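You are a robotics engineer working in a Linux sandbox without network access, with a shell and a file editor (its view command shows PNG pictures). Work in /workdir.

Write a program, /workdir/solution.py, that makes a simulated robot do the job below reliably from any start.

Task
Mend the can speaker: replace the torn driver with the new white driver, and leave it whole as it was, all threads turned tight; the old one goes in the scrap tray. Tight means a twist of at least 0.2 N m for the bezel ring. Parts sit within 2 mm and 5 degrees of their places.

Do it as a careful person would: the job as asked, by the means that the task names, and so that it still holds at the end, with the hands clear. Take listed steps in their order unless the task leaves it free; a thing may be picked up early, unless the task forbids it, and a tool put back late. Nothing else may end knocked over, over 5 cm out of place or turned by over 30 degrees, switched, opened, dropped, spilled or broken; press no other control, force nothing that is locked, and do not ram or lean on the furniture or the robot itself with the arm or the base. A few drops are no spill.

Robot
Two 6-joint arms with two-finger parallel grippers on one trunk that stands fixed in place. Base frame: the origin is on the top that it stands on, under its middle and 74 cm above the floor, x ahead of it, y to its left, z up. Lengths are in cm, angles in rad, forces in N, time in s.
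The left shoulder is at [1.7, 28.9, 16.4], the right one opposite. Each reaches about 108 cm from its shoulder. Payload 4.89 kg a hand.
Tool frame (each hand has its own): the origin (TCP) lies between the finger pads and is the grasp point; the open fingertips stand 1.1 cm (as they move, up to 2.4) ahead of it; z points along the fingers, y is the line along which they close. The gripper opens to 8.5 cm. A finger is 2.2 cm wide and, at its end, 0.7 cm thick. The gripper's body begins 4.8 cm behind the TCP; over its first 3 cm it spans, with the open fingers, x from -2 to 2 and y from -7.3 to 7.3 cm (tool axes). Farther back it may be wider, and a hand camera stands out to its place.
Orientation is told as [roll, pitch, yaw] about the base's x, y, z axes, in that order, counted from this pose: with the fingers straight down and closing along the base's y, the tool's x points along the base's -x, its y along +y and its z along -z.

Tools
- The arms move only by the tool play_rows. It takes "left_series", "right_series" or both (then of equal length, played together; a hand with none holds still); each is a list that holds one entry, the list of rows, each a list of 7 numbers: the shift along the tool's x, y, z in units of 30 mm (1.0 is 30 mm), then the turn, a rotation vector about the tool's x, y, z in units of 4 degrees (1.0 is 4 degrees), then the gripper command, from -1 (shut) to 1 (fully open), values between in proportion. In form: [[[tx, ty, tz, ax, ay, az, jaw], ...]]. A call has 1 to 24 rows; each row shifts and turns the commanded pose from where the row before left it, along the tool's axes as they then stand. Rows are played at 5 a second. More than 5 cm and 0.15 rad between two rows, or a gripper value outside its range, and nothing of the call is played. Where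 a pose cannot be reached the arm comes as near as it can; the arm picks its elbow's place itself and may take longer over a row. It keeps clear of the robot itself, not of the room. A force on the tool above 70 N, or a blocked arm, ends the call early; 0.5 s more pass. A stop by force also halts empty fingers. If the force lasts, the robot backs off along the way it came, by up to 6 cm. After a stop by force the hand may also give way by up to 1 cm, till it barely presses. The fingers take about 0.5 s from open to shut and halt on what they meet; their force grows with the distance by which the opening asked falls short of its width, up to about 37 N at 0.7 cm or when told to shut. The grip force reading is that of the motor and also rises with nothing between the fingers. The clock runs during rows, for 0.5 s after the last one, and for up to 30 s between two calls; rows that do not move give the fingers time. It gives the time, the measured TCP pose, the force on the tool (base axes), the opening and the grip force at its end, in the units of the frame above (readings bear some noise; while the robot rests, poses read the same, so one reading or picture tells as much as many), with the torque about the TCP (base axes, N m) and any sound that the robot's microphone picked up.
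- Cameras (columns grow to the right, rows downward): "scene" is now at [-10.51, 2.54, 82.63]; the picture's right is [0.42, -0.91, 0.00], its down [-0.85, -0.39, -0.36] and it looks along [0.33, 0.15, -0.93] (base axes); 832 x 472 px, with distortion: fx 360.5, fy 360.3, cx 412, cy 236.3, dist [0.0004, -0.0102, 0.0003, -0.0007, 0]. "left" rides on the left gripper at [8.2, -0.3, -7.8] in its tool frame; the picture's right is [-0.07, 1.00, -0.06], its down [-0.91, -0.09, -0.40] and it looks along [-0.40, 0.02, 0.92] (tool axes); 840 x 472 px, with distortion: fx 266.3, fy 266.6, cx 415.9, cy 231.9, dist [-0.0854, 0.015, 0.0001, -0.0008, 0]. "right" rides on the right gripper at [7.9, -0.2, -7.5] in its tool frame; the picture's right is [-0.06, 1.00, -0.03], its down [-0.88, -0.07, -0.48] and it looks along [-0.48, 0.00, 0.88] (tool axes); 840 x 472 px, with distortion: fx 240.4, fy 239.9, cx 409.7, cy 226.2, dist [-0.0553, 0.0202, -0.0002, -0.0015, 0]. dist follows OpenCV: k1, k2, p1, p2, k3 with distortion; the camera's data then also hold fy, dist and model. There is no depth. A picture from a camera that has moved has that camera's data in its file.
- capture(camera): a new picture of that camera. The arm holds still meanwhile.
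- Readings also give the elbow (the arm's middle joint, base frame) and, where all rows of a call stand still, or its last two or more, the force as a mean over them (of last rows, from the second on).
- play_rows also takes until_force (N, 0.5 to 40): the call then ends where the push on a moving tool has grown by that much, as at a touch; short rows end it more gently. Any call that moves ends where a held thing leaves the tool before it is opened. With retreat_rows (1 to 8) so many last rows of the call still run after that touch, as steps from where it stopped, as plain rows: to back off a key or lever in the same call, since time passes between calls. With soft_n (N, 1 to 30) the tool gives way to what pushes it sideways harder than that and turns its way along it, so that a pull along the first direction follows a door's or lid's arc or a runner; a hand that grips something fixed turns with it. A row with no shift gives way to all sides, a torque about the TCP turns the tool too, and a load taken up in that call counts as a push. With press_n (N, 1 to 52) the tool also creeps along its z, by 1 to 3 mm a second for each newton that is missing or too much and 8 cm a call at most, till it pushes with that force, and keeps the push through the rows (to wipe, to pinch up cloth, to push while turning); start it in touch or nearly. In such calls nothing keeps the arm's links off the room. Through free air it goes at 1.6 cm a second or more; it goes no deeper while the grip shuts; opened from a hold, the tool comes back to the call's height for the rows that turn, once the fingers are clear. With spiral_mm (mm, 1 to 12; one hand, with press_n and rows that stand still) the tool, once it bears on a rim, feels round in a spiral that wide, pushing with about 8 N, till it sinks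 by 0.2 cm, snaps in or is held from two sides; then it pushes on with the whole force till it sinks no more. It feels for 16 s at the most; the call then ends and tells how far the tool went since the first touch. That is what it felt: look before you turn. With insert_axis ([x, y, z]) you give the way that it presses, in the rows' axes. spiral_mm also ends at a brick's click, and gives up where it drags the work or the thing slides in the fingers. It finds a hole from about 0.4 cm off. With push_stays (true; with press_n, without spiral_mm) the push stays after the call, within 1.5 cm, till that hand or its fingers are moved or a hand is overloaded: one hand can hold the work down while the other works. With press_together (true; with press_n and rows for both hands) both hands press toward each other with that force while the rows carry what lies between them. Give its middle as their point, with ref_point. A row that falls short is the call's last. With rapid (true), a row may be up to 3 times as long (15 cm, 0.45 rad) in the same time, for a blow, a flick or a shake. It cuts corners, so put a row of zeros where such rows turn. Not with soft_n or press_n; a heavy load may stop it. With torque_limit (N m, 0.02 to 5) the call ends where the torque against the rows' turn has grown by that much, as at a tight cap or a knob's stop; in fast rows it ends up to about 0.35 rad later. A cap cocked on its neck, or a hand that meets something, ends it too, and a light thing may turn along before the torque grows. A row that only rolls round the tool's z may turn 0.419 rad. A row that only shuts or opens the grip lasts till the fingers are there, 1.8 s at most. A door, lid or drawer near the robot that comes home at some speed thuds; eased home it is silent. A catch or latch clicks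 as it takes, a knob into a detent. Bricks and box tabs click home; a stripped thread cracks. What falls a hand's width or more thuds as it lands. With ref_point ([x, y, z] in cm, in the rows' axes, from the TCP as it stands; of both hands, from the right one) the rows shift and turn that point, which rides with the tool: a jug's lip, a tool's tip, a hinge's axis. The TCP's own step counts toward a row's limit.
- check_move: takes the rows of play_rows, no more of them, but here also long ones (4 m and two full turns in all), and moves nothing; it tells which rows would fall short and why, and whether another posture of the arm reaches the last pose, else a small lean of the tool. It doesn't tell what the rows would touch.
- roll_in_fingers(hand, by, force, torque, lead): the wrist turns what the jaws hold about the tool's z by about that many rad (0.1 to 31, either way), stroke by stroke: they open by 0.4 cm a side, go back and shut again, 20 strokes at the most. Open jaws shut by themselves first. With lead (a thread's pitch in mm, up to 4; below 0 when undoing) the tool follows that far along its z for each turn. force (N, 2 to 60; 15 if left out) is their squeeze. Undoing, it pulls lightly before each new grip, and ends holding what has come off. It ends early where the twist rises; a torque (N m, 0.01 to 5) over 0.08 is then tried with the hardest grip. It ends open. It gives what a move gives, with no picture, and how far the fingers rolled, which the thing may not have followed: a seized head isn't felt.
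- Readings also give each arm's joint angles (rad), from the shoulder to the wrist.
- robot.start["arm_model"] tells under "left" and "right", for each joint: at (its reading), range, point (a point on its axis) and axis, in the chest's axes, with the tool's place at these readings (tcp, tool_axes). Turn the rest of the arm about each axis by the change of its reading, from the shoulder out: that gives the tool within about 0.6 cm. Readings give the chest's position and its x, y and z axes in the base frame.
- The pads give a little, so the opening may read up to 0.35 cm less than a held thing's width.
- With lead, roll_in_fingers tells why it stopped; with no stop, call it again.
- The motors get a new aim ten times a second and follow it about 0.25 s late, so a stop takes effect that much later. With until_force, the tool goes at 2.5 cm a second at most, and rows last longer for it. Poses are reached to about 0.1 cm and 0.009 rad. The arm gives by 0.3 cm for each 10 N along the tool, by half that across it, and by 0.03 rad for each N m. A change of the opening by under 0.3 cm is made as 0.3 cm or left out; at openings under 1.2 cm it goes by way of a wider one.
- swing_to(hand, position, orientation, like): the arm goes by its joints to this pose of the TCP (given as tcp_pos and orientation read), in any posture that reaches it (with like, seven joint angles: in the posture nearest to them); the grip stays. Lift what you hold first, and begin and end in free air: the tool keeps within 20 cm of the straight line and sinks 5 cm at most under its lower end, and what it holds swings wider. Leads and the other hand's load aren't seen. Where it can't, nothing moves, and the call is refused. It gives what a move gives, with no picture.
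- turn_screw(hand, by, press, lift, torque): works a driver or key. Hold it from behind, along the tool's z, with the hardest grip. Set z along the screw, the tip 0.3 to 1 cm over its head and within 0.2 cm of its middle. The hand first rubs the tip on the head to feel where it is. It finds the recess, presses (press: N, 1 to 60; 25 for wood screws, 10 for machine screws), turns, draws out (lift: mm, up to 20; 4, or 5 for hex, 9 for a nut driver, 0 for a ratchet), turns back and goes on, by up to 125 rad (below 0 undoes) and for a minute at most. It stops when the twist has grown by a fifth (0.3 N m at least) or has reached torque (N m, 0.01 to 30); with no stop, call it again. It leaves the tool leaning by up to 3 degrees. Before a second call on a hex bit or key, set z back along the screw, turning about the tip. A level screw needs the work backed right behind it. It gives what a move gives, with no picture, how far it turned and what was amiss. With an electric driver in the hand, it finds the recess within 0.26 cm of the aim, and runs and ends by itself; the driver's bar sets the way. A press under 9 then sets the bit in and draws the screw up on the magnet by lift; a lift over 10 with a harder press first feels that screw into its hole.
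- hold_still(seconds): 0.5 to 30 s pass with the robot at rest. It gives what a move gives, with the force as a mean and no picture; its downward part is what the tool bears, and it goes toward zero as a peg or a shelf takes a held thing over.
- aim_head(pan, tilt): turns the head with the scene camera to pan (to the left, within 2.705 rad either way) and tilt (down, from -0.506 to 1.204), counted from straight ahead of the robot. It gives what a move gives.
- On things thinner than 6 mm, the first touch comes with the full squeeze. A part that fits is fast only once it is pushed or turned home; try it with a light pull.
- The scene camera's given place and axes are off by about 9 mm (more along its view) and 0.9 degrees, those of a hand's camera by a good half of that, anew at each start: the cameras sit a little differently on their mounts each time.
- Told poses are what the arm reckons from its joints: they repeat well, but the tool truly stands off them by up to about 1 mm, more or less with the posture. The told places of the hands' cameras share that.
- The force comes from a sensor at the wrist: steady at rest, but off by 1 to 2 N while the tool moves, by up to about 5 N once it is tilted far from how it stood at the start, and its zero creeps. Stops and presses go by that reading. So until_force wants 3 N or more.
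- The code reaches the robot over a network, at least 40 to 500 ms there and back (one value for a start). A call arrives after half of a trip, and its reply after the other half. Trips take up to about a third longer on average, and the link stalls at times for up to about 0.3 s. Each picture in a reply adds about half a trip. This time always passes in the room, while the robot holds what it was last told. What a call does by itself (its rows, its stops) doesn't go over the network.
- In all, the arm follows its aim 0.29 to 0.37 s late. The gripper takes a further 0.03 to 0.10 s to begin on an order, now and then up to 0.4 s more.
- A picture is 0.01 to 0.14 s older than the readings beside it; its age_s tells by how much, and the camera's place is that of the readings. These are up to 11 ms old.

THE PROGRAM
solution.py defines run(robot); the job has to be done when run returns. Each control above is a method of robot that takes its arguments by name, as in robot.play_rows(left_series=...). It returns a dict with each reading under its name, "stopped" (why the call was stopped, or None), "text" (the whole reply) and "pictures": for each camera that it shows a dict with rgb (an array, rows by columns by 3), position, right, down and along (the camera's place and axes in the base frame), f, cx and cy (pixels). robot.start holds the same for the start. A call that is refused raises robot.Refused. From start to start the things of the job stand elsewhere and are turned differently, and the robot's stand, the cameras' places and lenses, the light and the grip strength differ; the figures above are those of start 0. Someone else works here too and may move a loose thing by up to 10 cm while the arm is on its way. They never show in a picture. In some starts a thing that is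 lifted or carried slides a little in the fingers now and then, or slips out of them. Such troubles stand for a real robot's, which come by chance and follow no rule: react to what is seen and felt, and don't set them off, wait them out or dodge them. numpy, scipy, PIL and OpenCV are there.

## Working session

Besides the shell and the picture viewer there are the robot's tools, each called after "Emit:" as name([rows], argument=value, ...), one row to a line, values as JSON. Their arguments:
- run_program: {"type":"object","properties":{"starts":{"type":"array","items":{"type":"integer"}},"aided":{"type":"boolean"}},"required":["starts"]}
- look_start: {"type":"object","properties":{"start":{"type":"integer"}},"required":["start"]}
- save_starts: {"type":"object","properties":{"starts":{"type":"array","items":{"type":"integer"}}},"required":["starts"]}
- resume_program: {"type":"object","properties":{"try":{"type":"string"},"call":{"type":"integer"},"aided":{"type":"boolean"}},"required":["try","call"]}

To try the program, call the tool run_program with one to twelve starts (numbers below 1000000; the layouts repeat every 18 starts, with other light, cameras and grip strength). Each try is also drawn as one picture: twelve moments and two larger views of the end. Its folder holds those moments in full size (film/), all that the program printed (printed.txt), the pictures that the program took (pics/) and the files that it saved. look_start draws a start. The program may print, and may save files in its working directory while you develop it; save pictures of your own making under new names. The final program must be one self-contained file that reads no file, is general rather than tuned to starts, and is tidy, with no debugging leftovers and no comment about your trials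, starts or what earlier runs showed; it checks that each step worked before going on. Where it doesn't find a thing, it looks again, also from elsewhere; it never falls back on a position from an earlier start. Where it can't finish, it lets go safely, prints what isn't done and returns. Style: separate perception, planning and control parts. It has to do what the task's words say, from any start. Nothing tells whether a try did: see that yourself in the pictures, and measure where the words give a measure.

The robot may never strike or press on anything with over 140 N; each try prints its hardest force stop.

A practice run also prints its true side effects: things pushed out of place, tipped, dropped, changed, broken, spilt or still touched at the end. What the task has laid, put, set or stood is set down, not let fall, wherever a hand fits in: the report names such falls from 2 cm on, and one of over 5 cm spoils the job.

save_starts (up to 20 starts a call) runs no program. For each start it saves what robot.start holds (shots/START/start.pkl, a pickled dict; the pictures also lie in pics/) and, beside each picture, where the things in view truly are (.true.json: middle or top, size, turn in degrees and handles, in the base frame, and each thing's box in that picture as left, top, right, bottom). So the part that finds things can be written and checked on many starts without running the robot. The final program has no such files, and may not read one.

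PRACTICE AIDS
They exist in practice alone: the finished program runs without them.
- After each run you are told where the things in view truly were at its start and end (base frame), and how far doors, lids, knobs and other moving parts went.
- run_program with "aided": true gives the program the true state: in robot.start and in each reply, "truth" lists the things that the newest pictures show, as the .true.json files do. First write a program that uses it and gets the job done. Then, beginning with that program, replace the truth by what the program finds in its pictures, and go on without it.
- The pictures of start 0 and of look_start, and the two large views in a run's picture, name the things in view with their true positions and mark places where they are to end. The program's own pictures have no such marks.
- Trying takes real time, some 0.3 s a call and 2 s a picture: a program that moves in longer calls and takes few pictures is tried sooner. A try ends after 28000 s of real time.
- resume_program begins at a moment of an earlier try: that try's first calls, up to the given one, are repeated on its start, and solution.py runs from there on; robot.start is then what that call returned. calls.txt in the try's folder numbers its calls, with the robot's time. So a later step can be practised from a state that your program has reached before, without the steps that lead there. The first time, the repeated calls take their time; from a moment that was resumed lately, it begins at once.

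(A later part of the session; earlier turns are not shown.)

View /workdir/tmp/a.png

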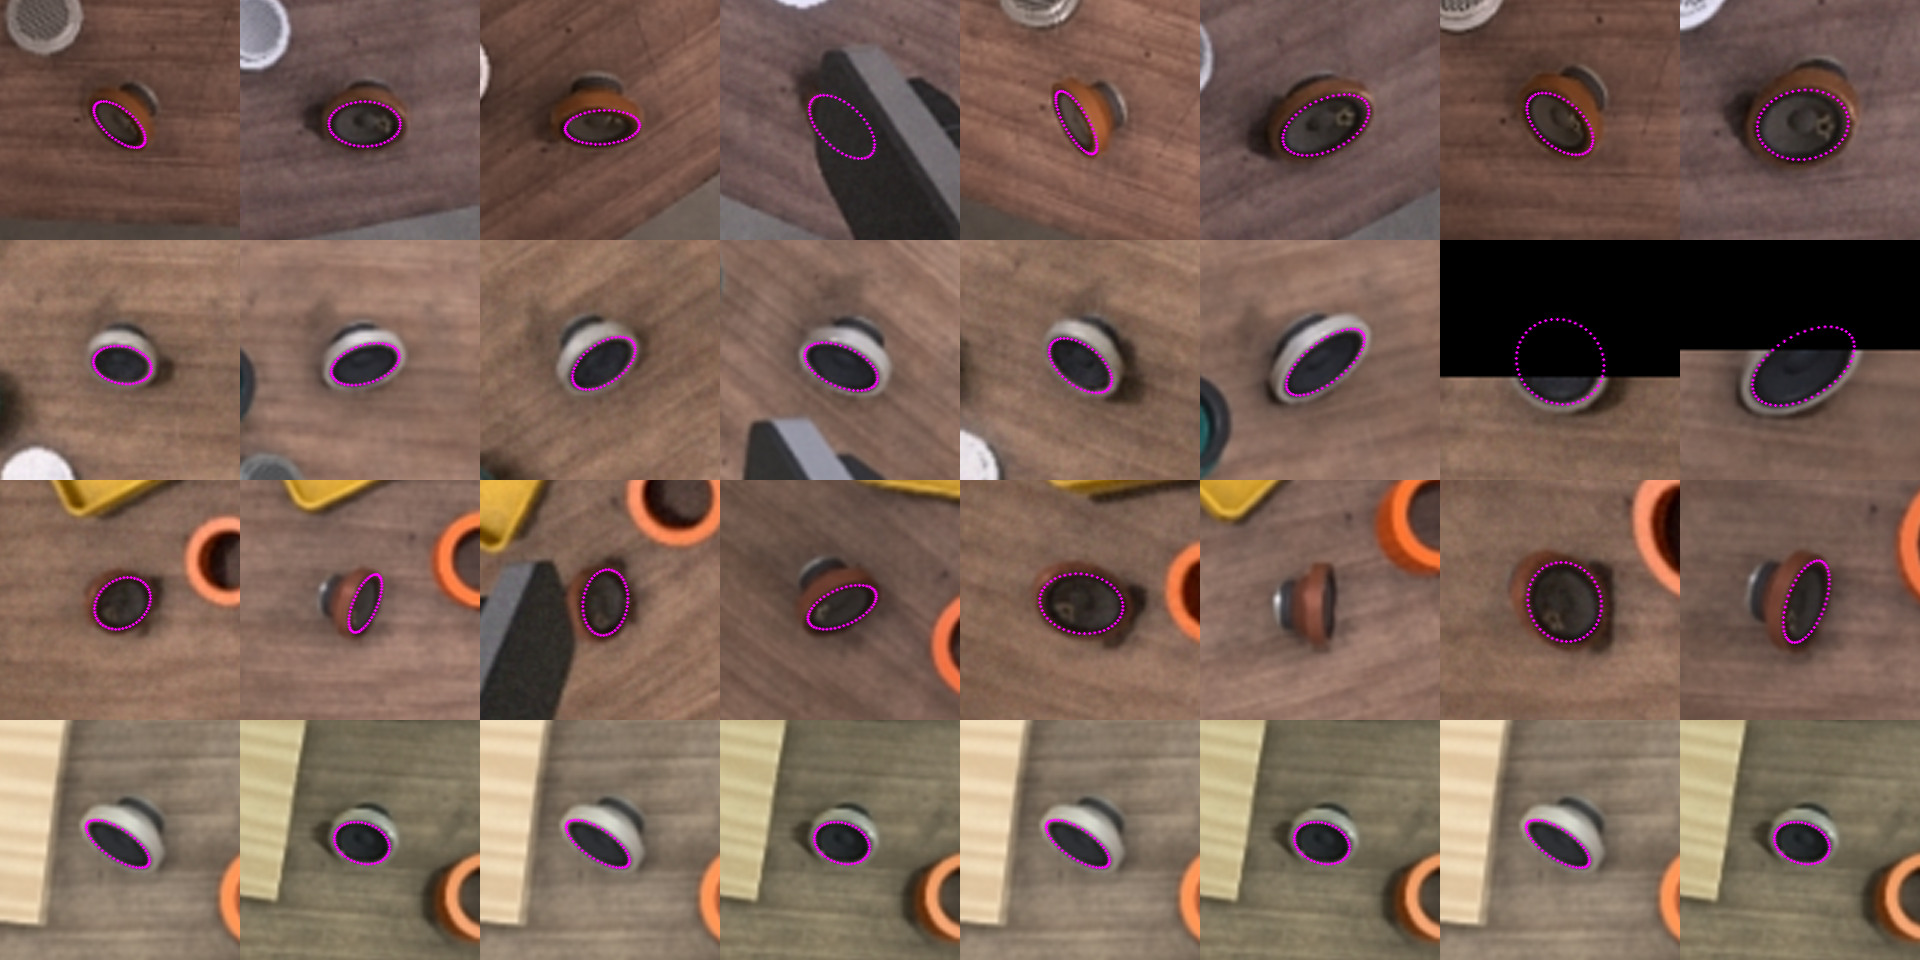

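```bash
cd /workdir && wc -l src/*.py && cat build.sh && cat src/0_head.py src/1_robot.py src/2_things.py
```

```text
   33 src/0_head.py
  169 src/1_robot.py
  216 src/2_things.py
  300 src/3_see.py
  160 src/4_plan.py
  202 src/4b_grasp.py
  108 src/5_control.py
  361 src/6_skills.py
  182 src/7_job.py
   20 src/dev_fault.py
   95 src/dev_log.py
   10 src/dev_probe.py
   21 src/dev_survey.py
   14 src/dev_truth.py
 1891 total
#!/bin/bash
cd /workdir; cat $(ls src/[0-9]*.py | LC_ALL=C sort) > solution.py
for f in "$@"; do cat src/dev_$f.py >> solution.py; done
python3 -m pyflakes solution.py 2>/dev/null | head; python3 -c "compile(open('solution.py').read(),'s','exec')"; wc -l solution.py
"""Mend the can speaker: swap its torn driver for the white one.

Lengths are in cm, angles in rad, forces in N and torques in N m.  A hand's pose is the array
[x, y, z, yaw, tilt] of its TCP: the fingers always close along a level line, and a positive tilt
leans the hand toward the yaw direction with its camera on the upper side.
"""
from contextlib import suppress
from dataclasses import dataclass, field, replace
from functools import partial

import cv2
import numpy as np
from scipy.optimize import least_squares
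from scipy.spatial.transform import Rotation

SIDES = ("left", "right")
OTHER = {"left": "right", "right": "left"}
UP = np.array([0.0, 0.0, 1.0])
DEG = np.pi / 180


class Failure(Exception):
    """A step did not work."""


class Blocked(Failure):
    """A hand could not go on from this pose."""

    def __init__(self, side, pose, reason):
        super().__init__(f"the {side} hand was held up ({reason})")
        self.side, self.pose = side, pose


# ======================================================================================
# Model of the robot
# ======================================================================================

FULL_OPENING = 8.5
FINGERS_DOWN = np.diag([-1.0, 1.0, -1.0])
MIRROR = {"left": np.array([1.0, 1.0, 1.0]), "right": np.array([1.0, -1.0, 1.0])}
SHOULDER = np.array([6.0, 42.0, 16.4])
UPPER_ARM, FOREARM, WRIST_OFFSET, WRIST_LINK, HAND_LENGTH = 42.5, 39.2, 13.4, 10.0, 24.2
JOINT_RANGE = np.array([[-2.8, 2.8], [-1.5, 1.8], [0.3, 2.8], [-1.0, 4.6], [0.3, 2.8], [-2.95, 2.95]])
LINK_RADII = (9.4, 7.0, 7.5, 6.5, 5.3, 5.0, 5.0, 4.6)
LINK_BALLS = (3, 3, 9, 4, 10, 4, 4, 4)
BALL_MARGINS = np.repeat((0.0, 2.1, 2.1, 2.1, 4.0, 0.0, 0.0, 0.0), LINK_BALLS)   # kept by the robot itself
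LINK_OF_BALL = np.repeat(np.arange(len(LINK_BALLS)), LINK_BALLS)


def dot(a, b):
    return np.sum(a * b, axis=-1)


def distance(a, b):
    """How far apart two places are on the table."""
    return np.linalg.norm(a[..., :2] - b[..., :2], axis=-1)


def heading(angle):
    """Level unit vectors that point along the given angles."""
    return np.stack([np.cos(angle), np.sin(angle), np.zeros_like(angle, dtype=float)], axis=-1)


def tool_axes(poses):
    """The tool's x, y and z axes as columns, for one pose or many."""
    return Rotation.from_euler("ZY", np.asarray(poses)[..., 3:5]).as_matrix() @ FINGERS_DOWN


def shifted(poses, shift):
    return poses + np.asarray(shift) @ np.eye(3, 5)


def mirrored(side, left_pose):
    sign = MIRROR[side][1]
    return np.multiply(left_pose, [1, sign, 1, sign, 1])


def fingertip_reach(opening):
    """How far the fingertips stand ahead of the TCP; they swing on an arc as the jaws move."""
    swing = 0.6556 - (FULL_OPENING - opening) / 11.43
    return 1.1 + 5.45 * (np.sqrt(1 - swing ** 2) - 0.755)


def joint_angles(side, poses):
    """Elbow-up inverse kinematics; NaN where a pose is out of reach."""
    axes = tool_axes(poses)
    x, z = axes[:, :, 0] * MIRROR[side], axes[:, :, 2] * MIRROR[side]
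    wrist = poses[:, :3] * MIRROR[side] - HAND_LENGTH * z - SHOULDER
    with np.errstate(invalid="ignore"):
        pan = np.arctan2(wrist[:, 1], wrist[:, 0])
        pan += np.arcsin(WRIST_OFFSET / np.hypot(wrist[:, 0], wrist[:, 1]))
        ahead = heading(pan)
        pitch = np.arctan2(-dot(z, ahead), -z[:, 2])
        link = np.cos(pitch)[:, None] * ahead - np.sin(pitch)[:, None] * UP
        end = wrist - WRIST_LINK * link
        out, high = dot(end, ahead), end[:, 2]
        elbow = np.arccos((out ** 2 + high ** 2 - UPPER_ARM ** 2 - FOREARM ** 2) / (2 * UPPER_ARM * FOREARM))
        lift = np.arctan2(out, high) - np.arctan2(FOREARM * np.sin(elbow), UPPER_ARM + FOREARM * np.cos(elbow))
        bend = np.arccos(-dot(z, np.cross(UP, ahead)))
        roll = np.arctan2(dot(x, np.cross(z, link)), -dot(x, link))
    return np.c_[-pan, lift, elbow, lift + elbow - pitch, bend, roll]


def unwound(side, poses):
    """The same poses with the yaw counted as the wrist winds, so that they can be blended."""
    joints = np.nan_to_num(joint_angles(side, poses))
    wound = (joints[:, 5] - joints[:, 0]) * MIRROR[side][1]
    result = poses.copy()
    result[:, 3] += 2 * np.pi * np.round((wound - poses[:, 3]) / (2 * np.pi))
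    return result


def hand_balls(opening):
    """Balls [x, y, z, radius] in the tool frame that cover the gripper and its camera."""
    tip, half = fingertip_reach(opening), opening / 2
    one_side = [[x, half + 0.7, tip - back, 0.7] for back in (0.7, 1.65, 2.6, 3.6) for x in (-0.5, 0.5)]
    one_side += [[0, half + 0.7, tip - 5, 1.5], [0, half + 2.1, tip - 5.4, 1.5],
                 [0, half / 2 + 3.7, tip / 2 - 7, 1.5], [0, half / 7 + 5, tip - 9.9, 1.5],
                 [0, half / 3 + 1.3, -6.4, 2.1], [0, 2.6, -8.8, 2.3],
                 [-4.3, 0.8, -9, 1.45], [-4.3, 0.8, -11, 1.45]]
    middle = [[0, 0, -6.6, 2.1], [0, 0, -10.6, 3.8], [0, 0, -13, 3.9], [8.5, -0.2, -9, 1.9], [5.8, 0, -10.3, 1.2]]
    return np.vstack([one_side, np.array(one_side) * [1, -1, 1, 1], middle])


def arm_balls(side, poses, carried):
    """Centres (pose, ball, xyz) and radii of balls that cover an arm and the balls it carries."""
    joints = joint_angles(side, poses)
    axes = tool_axes(poses)
    ahead = heading(-joints[:, 0])
    inward = np.cross(ahead, UP)

    def pitched(angle):
        return np.sin(angle)[:, None] * ahead + np.cos(angle)[:, None] * UP

    upper = pitched(joints[:, 1])
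    fore = pitched(joints[:, 1] + joints[:, 2])
    link = pitched(joints[:, 1] + joints[:, 2] - joints[:, 3] + np.pi / 2)
    along = axes[:, :, 2] * MIRROR[side]
    shoulder = np.broadcast_to(SHOULDER, ahead.shape)
    elbow = shoulder + 0.7 * inward + UPPER_ARM * upper
    wrist1 = elbow + FOREARM * fore
    wrist2 = wrist1 + 12.7 * inward
    wrist3 = wrist2 + WRIST_LINK * link
    links = [(shoulder - 12 * UP, shoulder + UP),
             (shoulder + 5 * inward, shoulder + 15 * inward),
             (shoulder + 15 * inward - 2.5 * upper, shoulder + 15 * inward + UPPER_ARM * upper),
             (elbow + inward, elbow + 12 * inward),
             (elbow + 3 * fore, wrist1 - 2 * fore),
             (wrist1 - 2 * inward, wrist2 - 3 * inward),
             (wrist2 - 2 * link, wrist3 - 2 * link),
             (wrist3 - 2 * along, wrist3 + 8 * along)]
    centres = [np.linspace(a, b, count, axis=1) * MIRROR[side] for (a, b), count in zip(links, LINK_BALLS)]
    centres.append(poses[:, None, :3] + carried[:, :3] @ axes.transpose(0, 2, 1))
    return np.concatenate(centres, axis=1), np.r_[np.repeat(LINK_RADII, LINK_BALLS), carried[:, 3]]


@dataclass
class Hand:
    """A hand's pose and opening, with balls in its tool frame that cover what it holds."""
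    pose: np.ndarray
    opening: float = FULL_OPENING
    load: np.ndarray = field(default_factory=lambda: np.zeros((0, 4)))

    def balls(self):
        return np.vstack([hand_balls(self.opening), self.load])


def outside(excess):
    """Signed distance from a solid, given the excess over its half size along each axis."""
    return np.linalg.norm(np.maximum(excess, 0), axis=-1) + np.minimum(excess.max(axis=-1), 0)


@dataclass
class Box:
    centre: np.ndarray
    half: np.ndarray
    axes: np.ndarray = field(default_factory=lambda: np.eye(3))

    def distance(self, points):
        return outside(np.abs((points - self.centre) @ self.axes) - self.half)


@dataclass
class Cylinder:
    foot: np.ndarray
    radius: float
    height: float
    axis: np.ndarray = field(default_factory=UP.copy)

    def distance(self, points):
        along = (points - self.foot) @ self.axis
        across = np.linalg.norm(points - self.foot - along[..., None] * self.axis, axis=-1)
        return outside(np.stack([across - self.radius, np.abs(along - self.height / 2) - self.height / 2], -1))


MAST = (Cylinder(np.array([0, 0, -1.0]), 6.5, 2.0),
        Cylinder(np.zeros(3), 5.7, 8.0),
        Box(np.array([-2.0, 0, 9.2]), np.array([10.2, 2.8, 1.5])),
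        Cylinder(np.array([0, 0, 10.0]), 2.5, 75.0, np.array([-0.21, 0, 0.978])),
        Cylinder(np.array([-13.0, 0, 76.0]), 8.0, 14.0))


# ======================================================================================
# Models of the things.  A thing's place is the array [x, y, z, yaw, scale] of its foot.
# ======================================================================================

@dataclass(frozen=True)
class Rim:
    """A circular edge with more of a colour cue inside than outside (less, if weight < 0).

    It shows at the height `near` where the wall faces the camera and at `far` elsewhere;
    NaN stands for a side on which it does not show.
    """
    radius: float
    near: float
    far: float
    cue: str
    weight: float = 1.0


@dataclass(frozen=True, eq=False)
class Round:
    """An upright round part, at scale 1."""
    name: str
    radius: float
    height: float
    rims: tuple
    seat: float = 0.0          # height of its foot in the whole speaker
    grip_height: float = 0.0   # where the pads press on it
    tip_height: float = 0.0    # how far down the fingertips may reach
    most_tilt: float = 0.25    # how far the hand may lean as it grips
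    headroom: float = 3.4      # how far the hand has to rise from its grip to be clear
    colourless: bool = False   # whether its rim is white or grey
    bore: float = 3.85         # opening at which both fingertips land on its top
    proud: float = 0.0         # how far above its seat it rests when it is only laid on
    slide: float = 1.2         # how far it can slide in the fingers and still be held
    lean: float = 0.0

    def edges(self, places, eye, count):
        outward = heading(np.linspace(0, 2 * np.pi, count, endpoint=False))
        foot, scale = places[:, None, :3], places[:, None, 4:]
        facing = ((eye - places[:, :3]) @ outward.T)[..., None] / scale
        for rim in self.rims:
            height = np.where(facing > rim.radius, rim.near, rim.far)
            yield foot + scale * (rim.radius * outward + height * UP), outward, rim.cue, rim.weight

    def solid(self, place):
        return Cylinder(place[:3], self.radius * place[4], self.height * place[4])


class Lying(Round):
    """A driver on its side.  Its place is under the middle of its flange, and it faces toward its yaw."""

    def edges(self, places, eye, count):
        foot, yaw, scale = places[:, None, :3], places[:, None, 3], places[:, None, 4:]
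        axis, across = np.sin(self.lean) * heading(yaw) + np.cos(self.lean) * UP, heading(yaw + np.pi / 2)
        angles = np.linspace(0, 2 * np.pi, count, endpoint=False)[:, None]
        outward = np.cos(angles) * across + np.sin(angles) * np.cross(axis, across)
        face = foot + scale * (self.grip_height * UP + 0.28 * axis)
        face[dot(eye - face, axis) < 0.2 * np.linalg.norm(eye - face, axis=-1)] = np.nan
        for rim in self.rims:
            yield face + scale * rim.radius * outward, outward, rim.cue, rim.weight

    def solid(self, place):
        return super().solid(shifted(place, -0.5 * heading(place[3])))


@dataclass(frozen=True, eq=False)
class Panel:
    """A rectangular face whose middle is at the given height; it may lean up toward its yaw."""
    name: str
    length: float
    width: float
    height: float
    cue: str
    lean: float = 0.0
    spots: tuple = ()          # round prints on it: (along, across, radius, cue)
    wall: float = 0.0          # how far its sides reach down from the face

    @property
    def radius(self):
        return np.hypot(self.length, self.width) / 2

    def axes(self, yaw):
        along = np.cos(self.lean) * heading(yaw) + np.sin(self.lean) * UP
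        return along, heading(yaw + np.pi / 2)

    def edges(self, places, eye, count):
        along, across = self.axes(places[:, None, 3])
        foot, scale = places[:, None, :3], places[:, None, 4:]
        spread = np.linspace(-0.42, 0.42, count // 4)[:, None]
        for outward, depth, side in ((along, self.length, across * self.width), (across, self.width, along * self.length)):
            for sign in (-1, 1):
                points = foot + scale * (self.height * UP + sign * outward * depth / 2 + spread * side)
                points[..., 2] -= self.wall * (dot(eye - points, sign * outward) > 0)
                yield points, sign * outward, self.cue, 1.0
        angles = np.linspace(0, 2 * np.pi, count // 4, endpoint=False)[:, None]
        outward = np.cos(angles) * along + np.sin(angles) * across
        for up, aside, radius, cue in self.spots:
            yield foot + scale * (self.height * UP + up * along + aside * across + radius * outward), outward, cue, 1.0

    def solid(self, place):
        along, across = self.axes(place[3])
        normal = np.cross(along, across)
        half = np.array([self.length, self.width, 2 * self.height]) * place[4] / 2
        return Box(place[:3] + half[2] * (UP - normal), half, np.c_[along, across, normal])


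def driver(name, cue):
    return Round(name, 2.18, 2.6, seat=3.9, grip_height=2.3, tip_height=1.95, most_tilt=0.9, rims=(
        Rim(1.82, 2.58, 2.58, cue, -1.0),))


WHITE_DRIVER = replace(driver("white driver", "white"), colourless=True)
TORN_DRIVER = driver("torn driver", "red")
BRASS_DRIVER = driver("brass driver", "light")
LYING = {part: Lying(part.name, part.radius, 4.2, part.rims, grip_height=2.1, headroom=4.4, lean=63 * DEG)
         for part in (WHITE_DRIVER, TORN_DRIVER)}
GRILLE = Round("grille", 2.39, 1.3, seat=6.2, grip_height=0.5, tip_height=0.15, colourless=True, bore=0.0, rims=(
    Rim(2.38, 0.93, 0.93, "any"), Rim(1.8, 1.28, 1.28, "any", 0.4), Rim(1.57, 1.3, 1.3, "light", -0.3)))
HOLE_COUNT, HOLE_PITCH, HOLE_HEIGHT = 199, 0.222, 1.37
RING = Round("bezel ring", 2.79, 2.4, seat=5.1, grip_height=1.6, tip_height=0.3, most_tilt=0.65, proud=0.36, slide=2.0,
             rims=(Rim(2.74, 0.0, 2.4, "orange"), Rim(1.93, 2.4, np.nan, "orange", -1.0)))
CAN = Round("can", 2.75, 5.7, grip_height=4.0, tip_height=1.0, most_tilt=0.9, headroom=6.2, slide=2.0, rims=(
    Rim(2.75, 0.0, np.nan, "teal"),))
CAN_FOOT = replace(CAN, grip_height=2.2, tip_height=0.6, headroom=8.2)
CAN_NECK = Rim(2.42, 5.05, np.nan, "teal", -1.0)
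CAN_BORE = Rim(1.78, 5.65, 5.05, "teal")
RING_LIP = Rim(1.93, np.nan, 7.5, "orange", -1.0)
TRAY = Panel("scrap tray", 12.0, 9.8, 1.9, "yellow", wall=1.9)
TRAY_FLOOR = 0.4
BOARD = Panel("spares board", 17.0, 17.0, 0.9, "light")
LEAFLET = Panel("leaflet", 28.6, 40.5, 12.8, "white", lean=60 * DEG, spots=(
    (-8.2, -13.4, 4.9, "orange"), (-6.7, 12.8, 2.0, "orange"), (-10.0, -0.5, 2.9, "teal"),
    (3.2, 13.2, 3.8, "teal"), (1.8, -0.2, 2.3, "teal"), (1.6, -13.2, 2.2, "teal")))


def can_with(parts):
    """The can with the given parts stacked on it, as one shape."""
    rims = (*CAN.rims, RING_LIP if RING in parts else CAN_NECK)
    if not parts:
        return replace(CAN, rims=(*rims, CAN_BORE))
    top = parts[-1]
    raised = (replace(rim, near=rim.near + top.seat, far=rim.far + top.seat) for rim in top.rims)
    return replace(CAN, height=top.seat + top.height, rims=(*rims, *raised))


SPEAKER = can_with([TORN_DRIVER, GRILLE, RING])
MENDED = [WHITE_DRIVER, GRILLE, RING]
PARTS = (RING, TORN_DRIVER, WHITE_DRIVER, GRILLE)
LOOSE_THINGS = (TRAY, BOARD, CAN, *PARTS, BRASS_DRIVER)
TIGHT = 0.2
THREAD_TURN, THREAD_LEAD = 640 * DEG, 0.2 / (2 * np.pi)


@dataclass
class World:
    """What is known about the things.

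    `stack` lists the parts on the can; one that also has a place of its own is not properly seated.
    `toppled` holds the drivers that lie on their sides.
    `clutter` are solids at places where something may stand, until the next look over the table.
    `snags` are the occasions on which a hand was held up by something that the model lacks.
    """
    table: float = 0.0
    scale: float = 1.03
    front_edge: np.ndarray = None
    places: dict = field(default_factory=dict)
    stack: list = field(default_factory=lambda: [TORN_DRIVER, GRILLE, RING])
    toppled: frozenset = frozenset()
    clutter: list = field(default_factory=list)
    snags: list = field(default_factory=list)

    def shape(self, thing):
        if thing in self.toppled:
            return LYING[thing]
        return can_with(self.stack) if thing is CAN else thing

    def seat(self, part):
        return shifted(self.places[CAN], part.seat * self.scale * UP)

    def place(self, thing):
        return self.places[thing] if thing in self.places else self.seat(thing)

    def remove(self, part):
        self.places.pop(part, None)
        self.toppled -= {part}
        self.stack = [other for other in self.stack if other is not part]

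    def resize(self, table, scale):
        """Takes over better figures for the table's height and the size of the speaker's parts."""
        for thing, place in self.places.items():
            place[2] += table - self.table
            place[4] = scale if isinstance(thing, Round) else place[4]
        self.table, self.scale = table, scale

    def solids(self, without=()):
        return self.clutter + [self.shape(thing).solid(place) for thing, place in self.places.items()
                               if thing not in (*without, *self.stack)]

    def support(self, place, among=(CAN, TRAY, BOARD)):
        """The thing that a foot at this place stands on, or None for the table."""
        for thing in among:
            if thing in self.places:
                point = np.r_[place[:2], self.places[thing][2] + 0.3]
                if thing.solid(self.places[thing]).distance(point) < 0.8:
                    return thing
        return None

    def standing(self, spot):
        """The place of a part that stands at this spot, on the table or on what lies there."""
        rise = {None: 0.0, TRAY: TRAY_FLOOR, BOARD: BOARD.height}[self.support(spot, (TRAY, BOARD))]
        return np.array([spot[0], spot[1], self.table + rise, 0.0, self.scale])

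    def moved(self, thing, place):
        return replace(self, places={**self.places, thing: place}, toppled=self.toppled - {thing})
```

```bash
cd /workdir && cat src/3_see.py
```

```text
# ======================================================================================
# Perception
# ======================================================================================

LIKELY, CERTAIN = 0.35, 0.6


def colour_cues(rgb):
    """Maps that rise by about one or more across the edge of a thing of that colour."""
    red, green, blue = cv2.split(np.log(rgb + 8))
    light = (red + green + blue) / 3
    redness = np.log(np.maximum(rgb[..., 0] - rgb[..., 1], 0) + 10)
    return {"orange": np.minimum(red - green, green - blue) / 0.5 + redness,
            "red": redness / 0.7,
            "teal": (np.minimum(green, blue) - red) / 0.4,
            "yellow": (green - blue - np.abs(red - green)) / 0.4,
            "light": light / 0.4,
            "white": (2 * blue - light) / 0.5,
            "any": cv2.GaussianBlur(cv2.merge([light, 3 * (red - green), 3 * (green - blue)]), (0, 0), 1.0) / 0.06}


class View:
    """A picture with its camera; `fix` is the mount's error as a turn and a shift in camera axes."""

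    def __init__(self, picture, fix=np.zeros(6)):
        self.lens = picture
        self.rgb = cv2.GaussianBlur(np.asarray(picture["rgb"], np.float32), (0, 0), 0.6)
        self.cues = colour_cues(self.rgb)
        told_axes = np.array([picture["right"], picture["down"], picture["along"]], float).T
        self.axes = told_axes @ Rotation.from_rotvec(fix[:3]).as_matrix()
        self.eye = np.array(picture["position"], float) + told_axes @ fix[3:]

    def project(self, points):
        x, y, depth = np.moveaxis(((points - self.eye) @ self.axes).astype(np.float32), -1, 0)
        depth = np.where(depth > 0.35 * np.hypot(x, y), depth, np.float32(np.nan))
        x, y = x / depth, y / depth
        k1, k2, p1, p2, k3 = map(float, self.lens.get("dist", np.zeros(5)))
        r2 = x * x + y * y
        stretch = 1 + r2 * (k1 + r2 * (k2 + r2 * k3)) + 2 * (p1 * y + p2 * x)
        return (self.lens["cx"] + self.lens["f"] * (x * stretch + p2 * r2),
                self.lens["cy"] + self.lens.get("fy", self.lens["f"]) * (y * stretch + p1 * r2))

    def sample(self, image, points):
        """The image's values at the points; NaN where they are out of the picture."""
        columns, rows = (np.nan_to_num(pixels, nan=-9).astype(np.float32) for pixels in self.project(points))
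        return cv2.remap(image, columns, rows, cv2.INTER_LINEAR, borderValue=(np.nan,) * 3)

    def change(self, image, points, step):
        return self.sample(image, points - step) - self.sample(image, points + step)

    def contrast(self, cue, points, step):
        """From -1 to 1: how the cue falls across an edge, or for "any" how edge-like the picture is there."""
        across = self.change(self.cues[cue], points, step)
        if cue != "any":
            return np.tanh(across)
        along = self.change(self.cues[cue], points, np.cross(UP, step))
        return (dot(across, across) - dot(along, along)) / (dot(across, across) + dot(along, along) + 1)

    def likeness(self, shape, places, reach):
        """For each place, how well the colours on both sides of the shape's edges agree: up to 1."""
        total = weights = 0
        for points, outward, cue, weight in shape.edges(places, self.eye, 32):
            total += weight * np.nan_to_num(self.contrast(cue, points, reach * outward)).mean(axis=1)
            weights += abs(weight) * np.isfinite(points[..., 2]).mean(axis=1)
        return total / np.maximum(weights, 1e-6)

    def stain(self, shape, place):
        """How much yellower than under any lamp the rim of a white or grey shape would be at this place."""
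        if isinstance(shape, Panel) or not shape.colourless:
            return 0.0
        rim = 0.92 * shape.radius * heading(np.linspace(0, 2 * np.pi, 40)) + shape.rims[0].far * UP
        red, _, blue = np.nan_to_num(self.sample(self.rgb, place[:3] + place[4] * rim[None]))[0].T + 8
        return max(np.median(np.log(red / blue)) - 0.27, 0.0)


def lattice(spread, step):
    """All combinations of whole steps within plus or minus the spread."""
    counts = np.floor(np.asarray(spread) / step + 1e-6)
    axes = [np.arange(-count, count + 1) for count in counts]
    return np.stack(np.meshgrid(*axes, indexing="ij"), axis=-1).reshape(-1, len(counts)) * step


def scan(view, shape, guess, spread, reach):
    """Likeness of the shape on a lattice of places round the guess."""
    step = reach * np.array([1, 1, 1, 1 / shape.radius, 0.5 / shape.radius])
    places = guess + lattice(spread, step)
    chunks = np.array_split(places, 1 + len(places) // 1000)
    return places, np.concatenate([view.likeness(shape, chunk, reach) for chunk in chunks])


def peaks(places, scores, count):
    """The best few places that lie well apart."""
    for _ in range(count):
        best = places[np.argmax(scores)]
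        yield best
        scores = np.where(distance(places, best) < 3, -np.inf, scores)


def match(view, shape, guess, spread, reach):
    places, scores = scan(view, shape, guess, spread, reach)
    return places[np.argmax(scores)], scores.max()


def edge_offsets(view, shape, place, window):
    """Points of the shape's sharp edges, their outward directions and how far out each edge shows."""
    steps = np.linspace(-window, window, 41)
    pixel = 0.7 * np.linalg.norm(place[:3] + shape.height * UP - view.eye) / view.lens["f"]
    found = []
    for points, outward, cue, weight in shape.edges(place[None], view.eye, 120):
        probes, step = points[0][:, None] + steps[:, None] * outward[:, None], pixel * outward[:, None]
        agrees = 0 if cue == "any" else np.tanh(3 * weight * view.change(view.cues[cue], probes, step))
        strength = np.nan_to_num(np.linalg.norm(view.change(view.rgb, probes, step), axis=-1) * (1 + agrees))
        best = strength.argmax(axis=1)
        clear = (strength.max(axis=1) > 12) & (best > 0) & (best < len(steps) - 1)
        found.append((points[0][clear], outward[clear], steps[best[clear]]))
    return [np.concatenate(column) for column in zip(*found)]


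def pinpoint(view, shape, place, free_height=False):
    """Fits a round shape to the sharp edges near it."""
    for window in (0.3, 0.18, 0.12):
        points, outward, offsets = edge_offsets(view, shape, place, window)
        rays = points - view.eye
        slopes = np.c_[outward[:, :2], -free_height * dot(outward, rays) / rays[:, 2]]
        shift = np.zeros(3)
        for tolerance in np.geomspace(window, 0.025, 8):
            weights = 1 / (1 + ((offsets - slopes @ shift) / tolerance) ** 2)
            shift = np.linalg.solve(slopes.T * weights @ slopes + 0.01 * np.eye(3), slopes.T * weights @ offsets)
        place = shifted(place, shift)
    return place


def centre_on_holes(view, place):
    """The grille's place by the middle of the holes in its face, provided that they all show."""
    points = place[:3] + place[4] * (HOLE_HEIGHT * UP + lattice([2.2, 2.2, 0], 0.02)).reshape(221, 221, 3)
    light = cv2.GaussianBlur(np.nan_to_num(view.sample(view.cues["light"], points)), (0, 0), 1.5)
    depth = np.min([np.roll(light, step, (0, 1)) + np.roll(light, -step, (0, 1)) - 2 * light
                    for step in np.array([[5, 0], [4, 4], [0, 5], [4, -4]])], axis=0)
    holes = points[(depth == cv2.dilate(depth, np.ones((9, 9)))) & (depth > 0.3 * np.percentile(depth, 99))]
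    neighbours = np.sum(np.abs(distance(holes[:, None], holes) / place[4] - HOLE_PITCH) < 0.06, axis=1)
    holes = holes[(neighbours >= 3) & (distance(holes, place) < 2.0 * place[4])]
    return np.r_[holes.mean(axis=0)[:2], place[2:]] if abs(len(holes) - HOLE_COUNT) < 10 else place


def look(view, shape, place, spread=1.0, free_height=False):
    """A round shape's exact place if it shows near the given one, else None."""
    place, score = match(view, shape, place, [spread, spread, spread * free_height, shape.lean / 3, 0], 0.16)
    if score < LIKELY:
        return None
    if shape.lean:
        return place
    place = pinpoint(view, shape, place, free_height)
    return centre_on_holes(view, place) if shape is GRILLE else place


def is_hidden(view, places, solids):
    """For each place, whether a solid stands on it or close before it in the line of sight."""
    rays = view.eye - places[:, :3]
    probes = places[:, :3] + np.array([0.5, 2.0, 4.0, 6.0])[:, None, None] * rays / rays[:, 2:]
    return sum((solid.distance(probes).min(axis=0) < 0.5 for solid in solids), np.zeros(len(places))) > 0


def find(views, shape, guess, spread, least_score, solids=()):
    """Searches an area, except where the solids hide it, and blends the views that show the shape."""
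    flat = isinstance(shape, Panel)
    coarse, fine = (1.2, 0.45) if flat else (0.3, 0.2)
    nearby = [2.4, 2.4, 0, flat * 1.4 / shape.radius, 0.07 if flat else 0.1]
    best_score, best_fits = least_score, None
    for view in views:
        places, scores = scan(view, shape, guess, spread, coarse)
        likely = scores > 0.3 * least_score
        scores[likely] *= ~is_hidden(view, places[likely], solids)
        for peak in peaks(places, scores, 1 if flat else 5):
            fits = []
            for other in views:
                place, score = match(other, shape, peak, nearby, fine)
                fits.append((place, score * ~is_hidden(other, place[None], solids)[0] - 2 * other.stain(shape, place)))
            if max(score for _, score in fits) > best_score:
                best_score, best_fits = max(score for _, score in fits), fits
    if best_fits is None:
        return None
    return np.mean([place for place, score in best_fits if score > 0.75 * best_score], axis=0)


def find_leaflet(overview, views, table):
    """The leaflet stands facing the work, beyond it or behind the mast; the views show only parts of it."""
    for x, yaw in ((38.0, 0.0), (-20.0, np.pi)):
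        place = find([overview], LEAFLET, np.array([x, 0, table, yaw, 1]), [15, 25, 0, 0.6, 0], 0.25)
        if place is not None:
            for reach in (0.7, 0.3):
                places = place + lattice([5, 5, 0, 2, 2], 1) * reach * [1, 1, 0, 0.04, 0.04]
                place = places[np.argmax(sum(view.likeness(LEAFLET, places, reach) for view in views))]
            return place
    return None


def find_front_edge(views, world):
    """The table's front edge as [x at y = 0, slope]: the clearest line beyond all that stands on it."""
    lines = np.array([35.0, 0.0]) + lattice([25, 0.4], np.array([0.5, 0.02]))
    for thing, place in world.places.items():
        lines = lines[lines @ [1, place[1]] > min(place[0] + 0.6 * thing.radius, 55)]
    ys = np.linspace(-35, 35, 60)
    points = np.stack(np.broadcast_arrays(lines[:, :1] + lines[:, 1:] * ys, ys, world.table), axis=-1)
    contrast = 0
    for view in views:
        before, beyond = (np.log(view.sample(view.rgb, points + [step, 0, 0]) + 8) for step in (-1.5, 1.5))
        change = np.nan_to_num(before - beyond)
        tint = change - 0.75 * change.mean(axis=-1, keepdims=True)
        contrast += np.linalg.norm(np.median(tint, axis=1), axis=-1)
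    return lines[np.argmax(contrast)]


def search_area(world, near):
    """A first guess and how far to search round it: near a place, or else all over the table."""
    middle, spread = ((15, 0), (24, 45)) if near is None else (near[:2], (15, 15))
    return np.r_[middle, world.table + 0.3, 0, world.scale], spread


def find_on_table(views, world, thing, near=None):
    shape, (guess, spread) = world.shape(thing), search_area(world, near)
    if isinstance(shape, Panel):
        return find(views, shape, np.r_[guess[:2], world.table, 0, 1], [*spread, 0, np.pi / 2, 0], CERTAIN)
    solids = [*MAST, *world.solids(without=(thing, TRAY, BOARD))]
    place = find(views, shape, guess, [*spread, 0, 0, 0.07], CERTAIN, solids)
    return None if place is None else world.standing(place)


def agreed_match(views, shape, guess, spread, solids):
    """The place near the guess that fits best in three views at once, and its score."""
    places = guess + lattice(spread, np.array([0.2, 0.2, 0.3, 0.1, 1.0]))
    scores = [view.likeness(shape, places, 0.2) * ~is_hidden(view, guess[None], solids) for view in views]
    agreed = np.sort(scores, axis=0)[-3:].mean(axis=0)
    place = places[np.argmax(agreed)]
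    return place, agreed.max() - 2 * min(view.stain(shape, place) for view in views)


def find_strayed(views, world, part, near):
    """The shape and place of a part that may have fallen on its side or onto the can; None if it does not show."""
    solids = [*MAST, *world.solids(without=(part, TRAY, BOARD))]
    found = [(part, *agreed_match(views, part, world.seat(part), [2.4, 2.4, 0.9, 0, 0], MAST))]
    for shape in {part, LYING.get(part, part)}:
        guess, spread = search_area(world, near)
        for view in views:
            places, scores = scan(view, shape, guess, [*spread, 0, np.pi * bool(shape.lean), 0], 0.3)
            scores[scores > LIKELY] *= ~is_hidden(view, places[scores > LIKELY], solids)
            for peak in peaks(places, scores, 3):
                peak = np.r_[world.standing(peak)[:3], peak[3:]]
                found.append((shape, *agreed_match(views, shape, peak, [1.2, 1.2, 0, shape.lean / 2, 0], solids)))
    shape, place, score = max(found, key=lambda fit: fit[2])
    return (shape, place) if score > 0.5 else None


def find_in_tray(views, world):
    """Where something lies in the tray, whichever way up; None if the tray is empty."""
    tray = TRAY.solid(world.places[TRAY])
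    points = tray.centre + lattice([*tray.half[:2] - 1.3, 0], 0.25) @ tray.axes.T
    hues = [np.nan_to_num(view.sample(view.cues["yellow"], points[None]))[0] for view in views]
    covered = np.all([hue < 0.4 * np.percentile(hues, 80) for hue in hues], axis=0)
    return world.standing(points[covered].mean(axis=0)) if covered.mean() > 0.03 else None


def is_in_place(views, world, thing):
    """Whether the thing still shows where it was seen or left last."""
    if thing not in world.places:
        return False
    reach, least = (0.45, CERTAIN) if isinstance(thing, Panel) else (0.2, LIKELY)
    return any(match(view, world.shape(thing), world.places[thing], [0.6, 0.6, 0, 0, 0], reach)[1] > least
               for view in views)


def sighting(view, shape, place):
    """What solve_mounts needs to know of one picture of the whole speaker; None if it does not show."""
    place = look(view, shape, place, 2.9, free_height=True)
    if place is None:
        return None
    return view.eye, view.axes, ((place[:3] - view.eye) / place[4] + shape.height * UP) @ view.axes


def solve_mounts(sightings, top, scale):
    """The hand cameras' mount errors, with the speaker's top and scale, from each hand's sightings.

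    A sighting is the camera's told place and axes and the top as seen in these axes at scale 1.
    """
    def misfit(unknown):
        hands = unknown[4:].reshape(2, 3, 3)
        terms = [(hands / np.array([[0.008], [0.5], [0.06]])).ravel()]
        for side, (turn, shift, arm_error) in zip(SIDES, hands):
            for eye, axes, seen in sightings[side]:
                error = ((unknown[:3] + arm_error - eye) @ axes - shift) @ Rotation.from_rotvec(turn).as_matrix()
                error -= unknown[3] * seen
                depth_error = seen * (error @ seen) / (seen @ seen)
                terms.append((error - 0.75 * depth_error) / (0.002 * np.linalg.norm(seen)))
        return np.concatenate(terms)

    result = least_squares(misfit, np.r_[top, scale, np.zeros(18)], loss="soft_l1")
    if min(map(len, sightings.values())) < 4 or np.sum(np.abs(result.fun) > 10) > 3:
        raise Failure("the pictures of the speaker do not agree")
    return dict(zip(SIDES, result.x[4:].reshape(2, 9)[:, :6])), result.x[:3], result.x[3]
```

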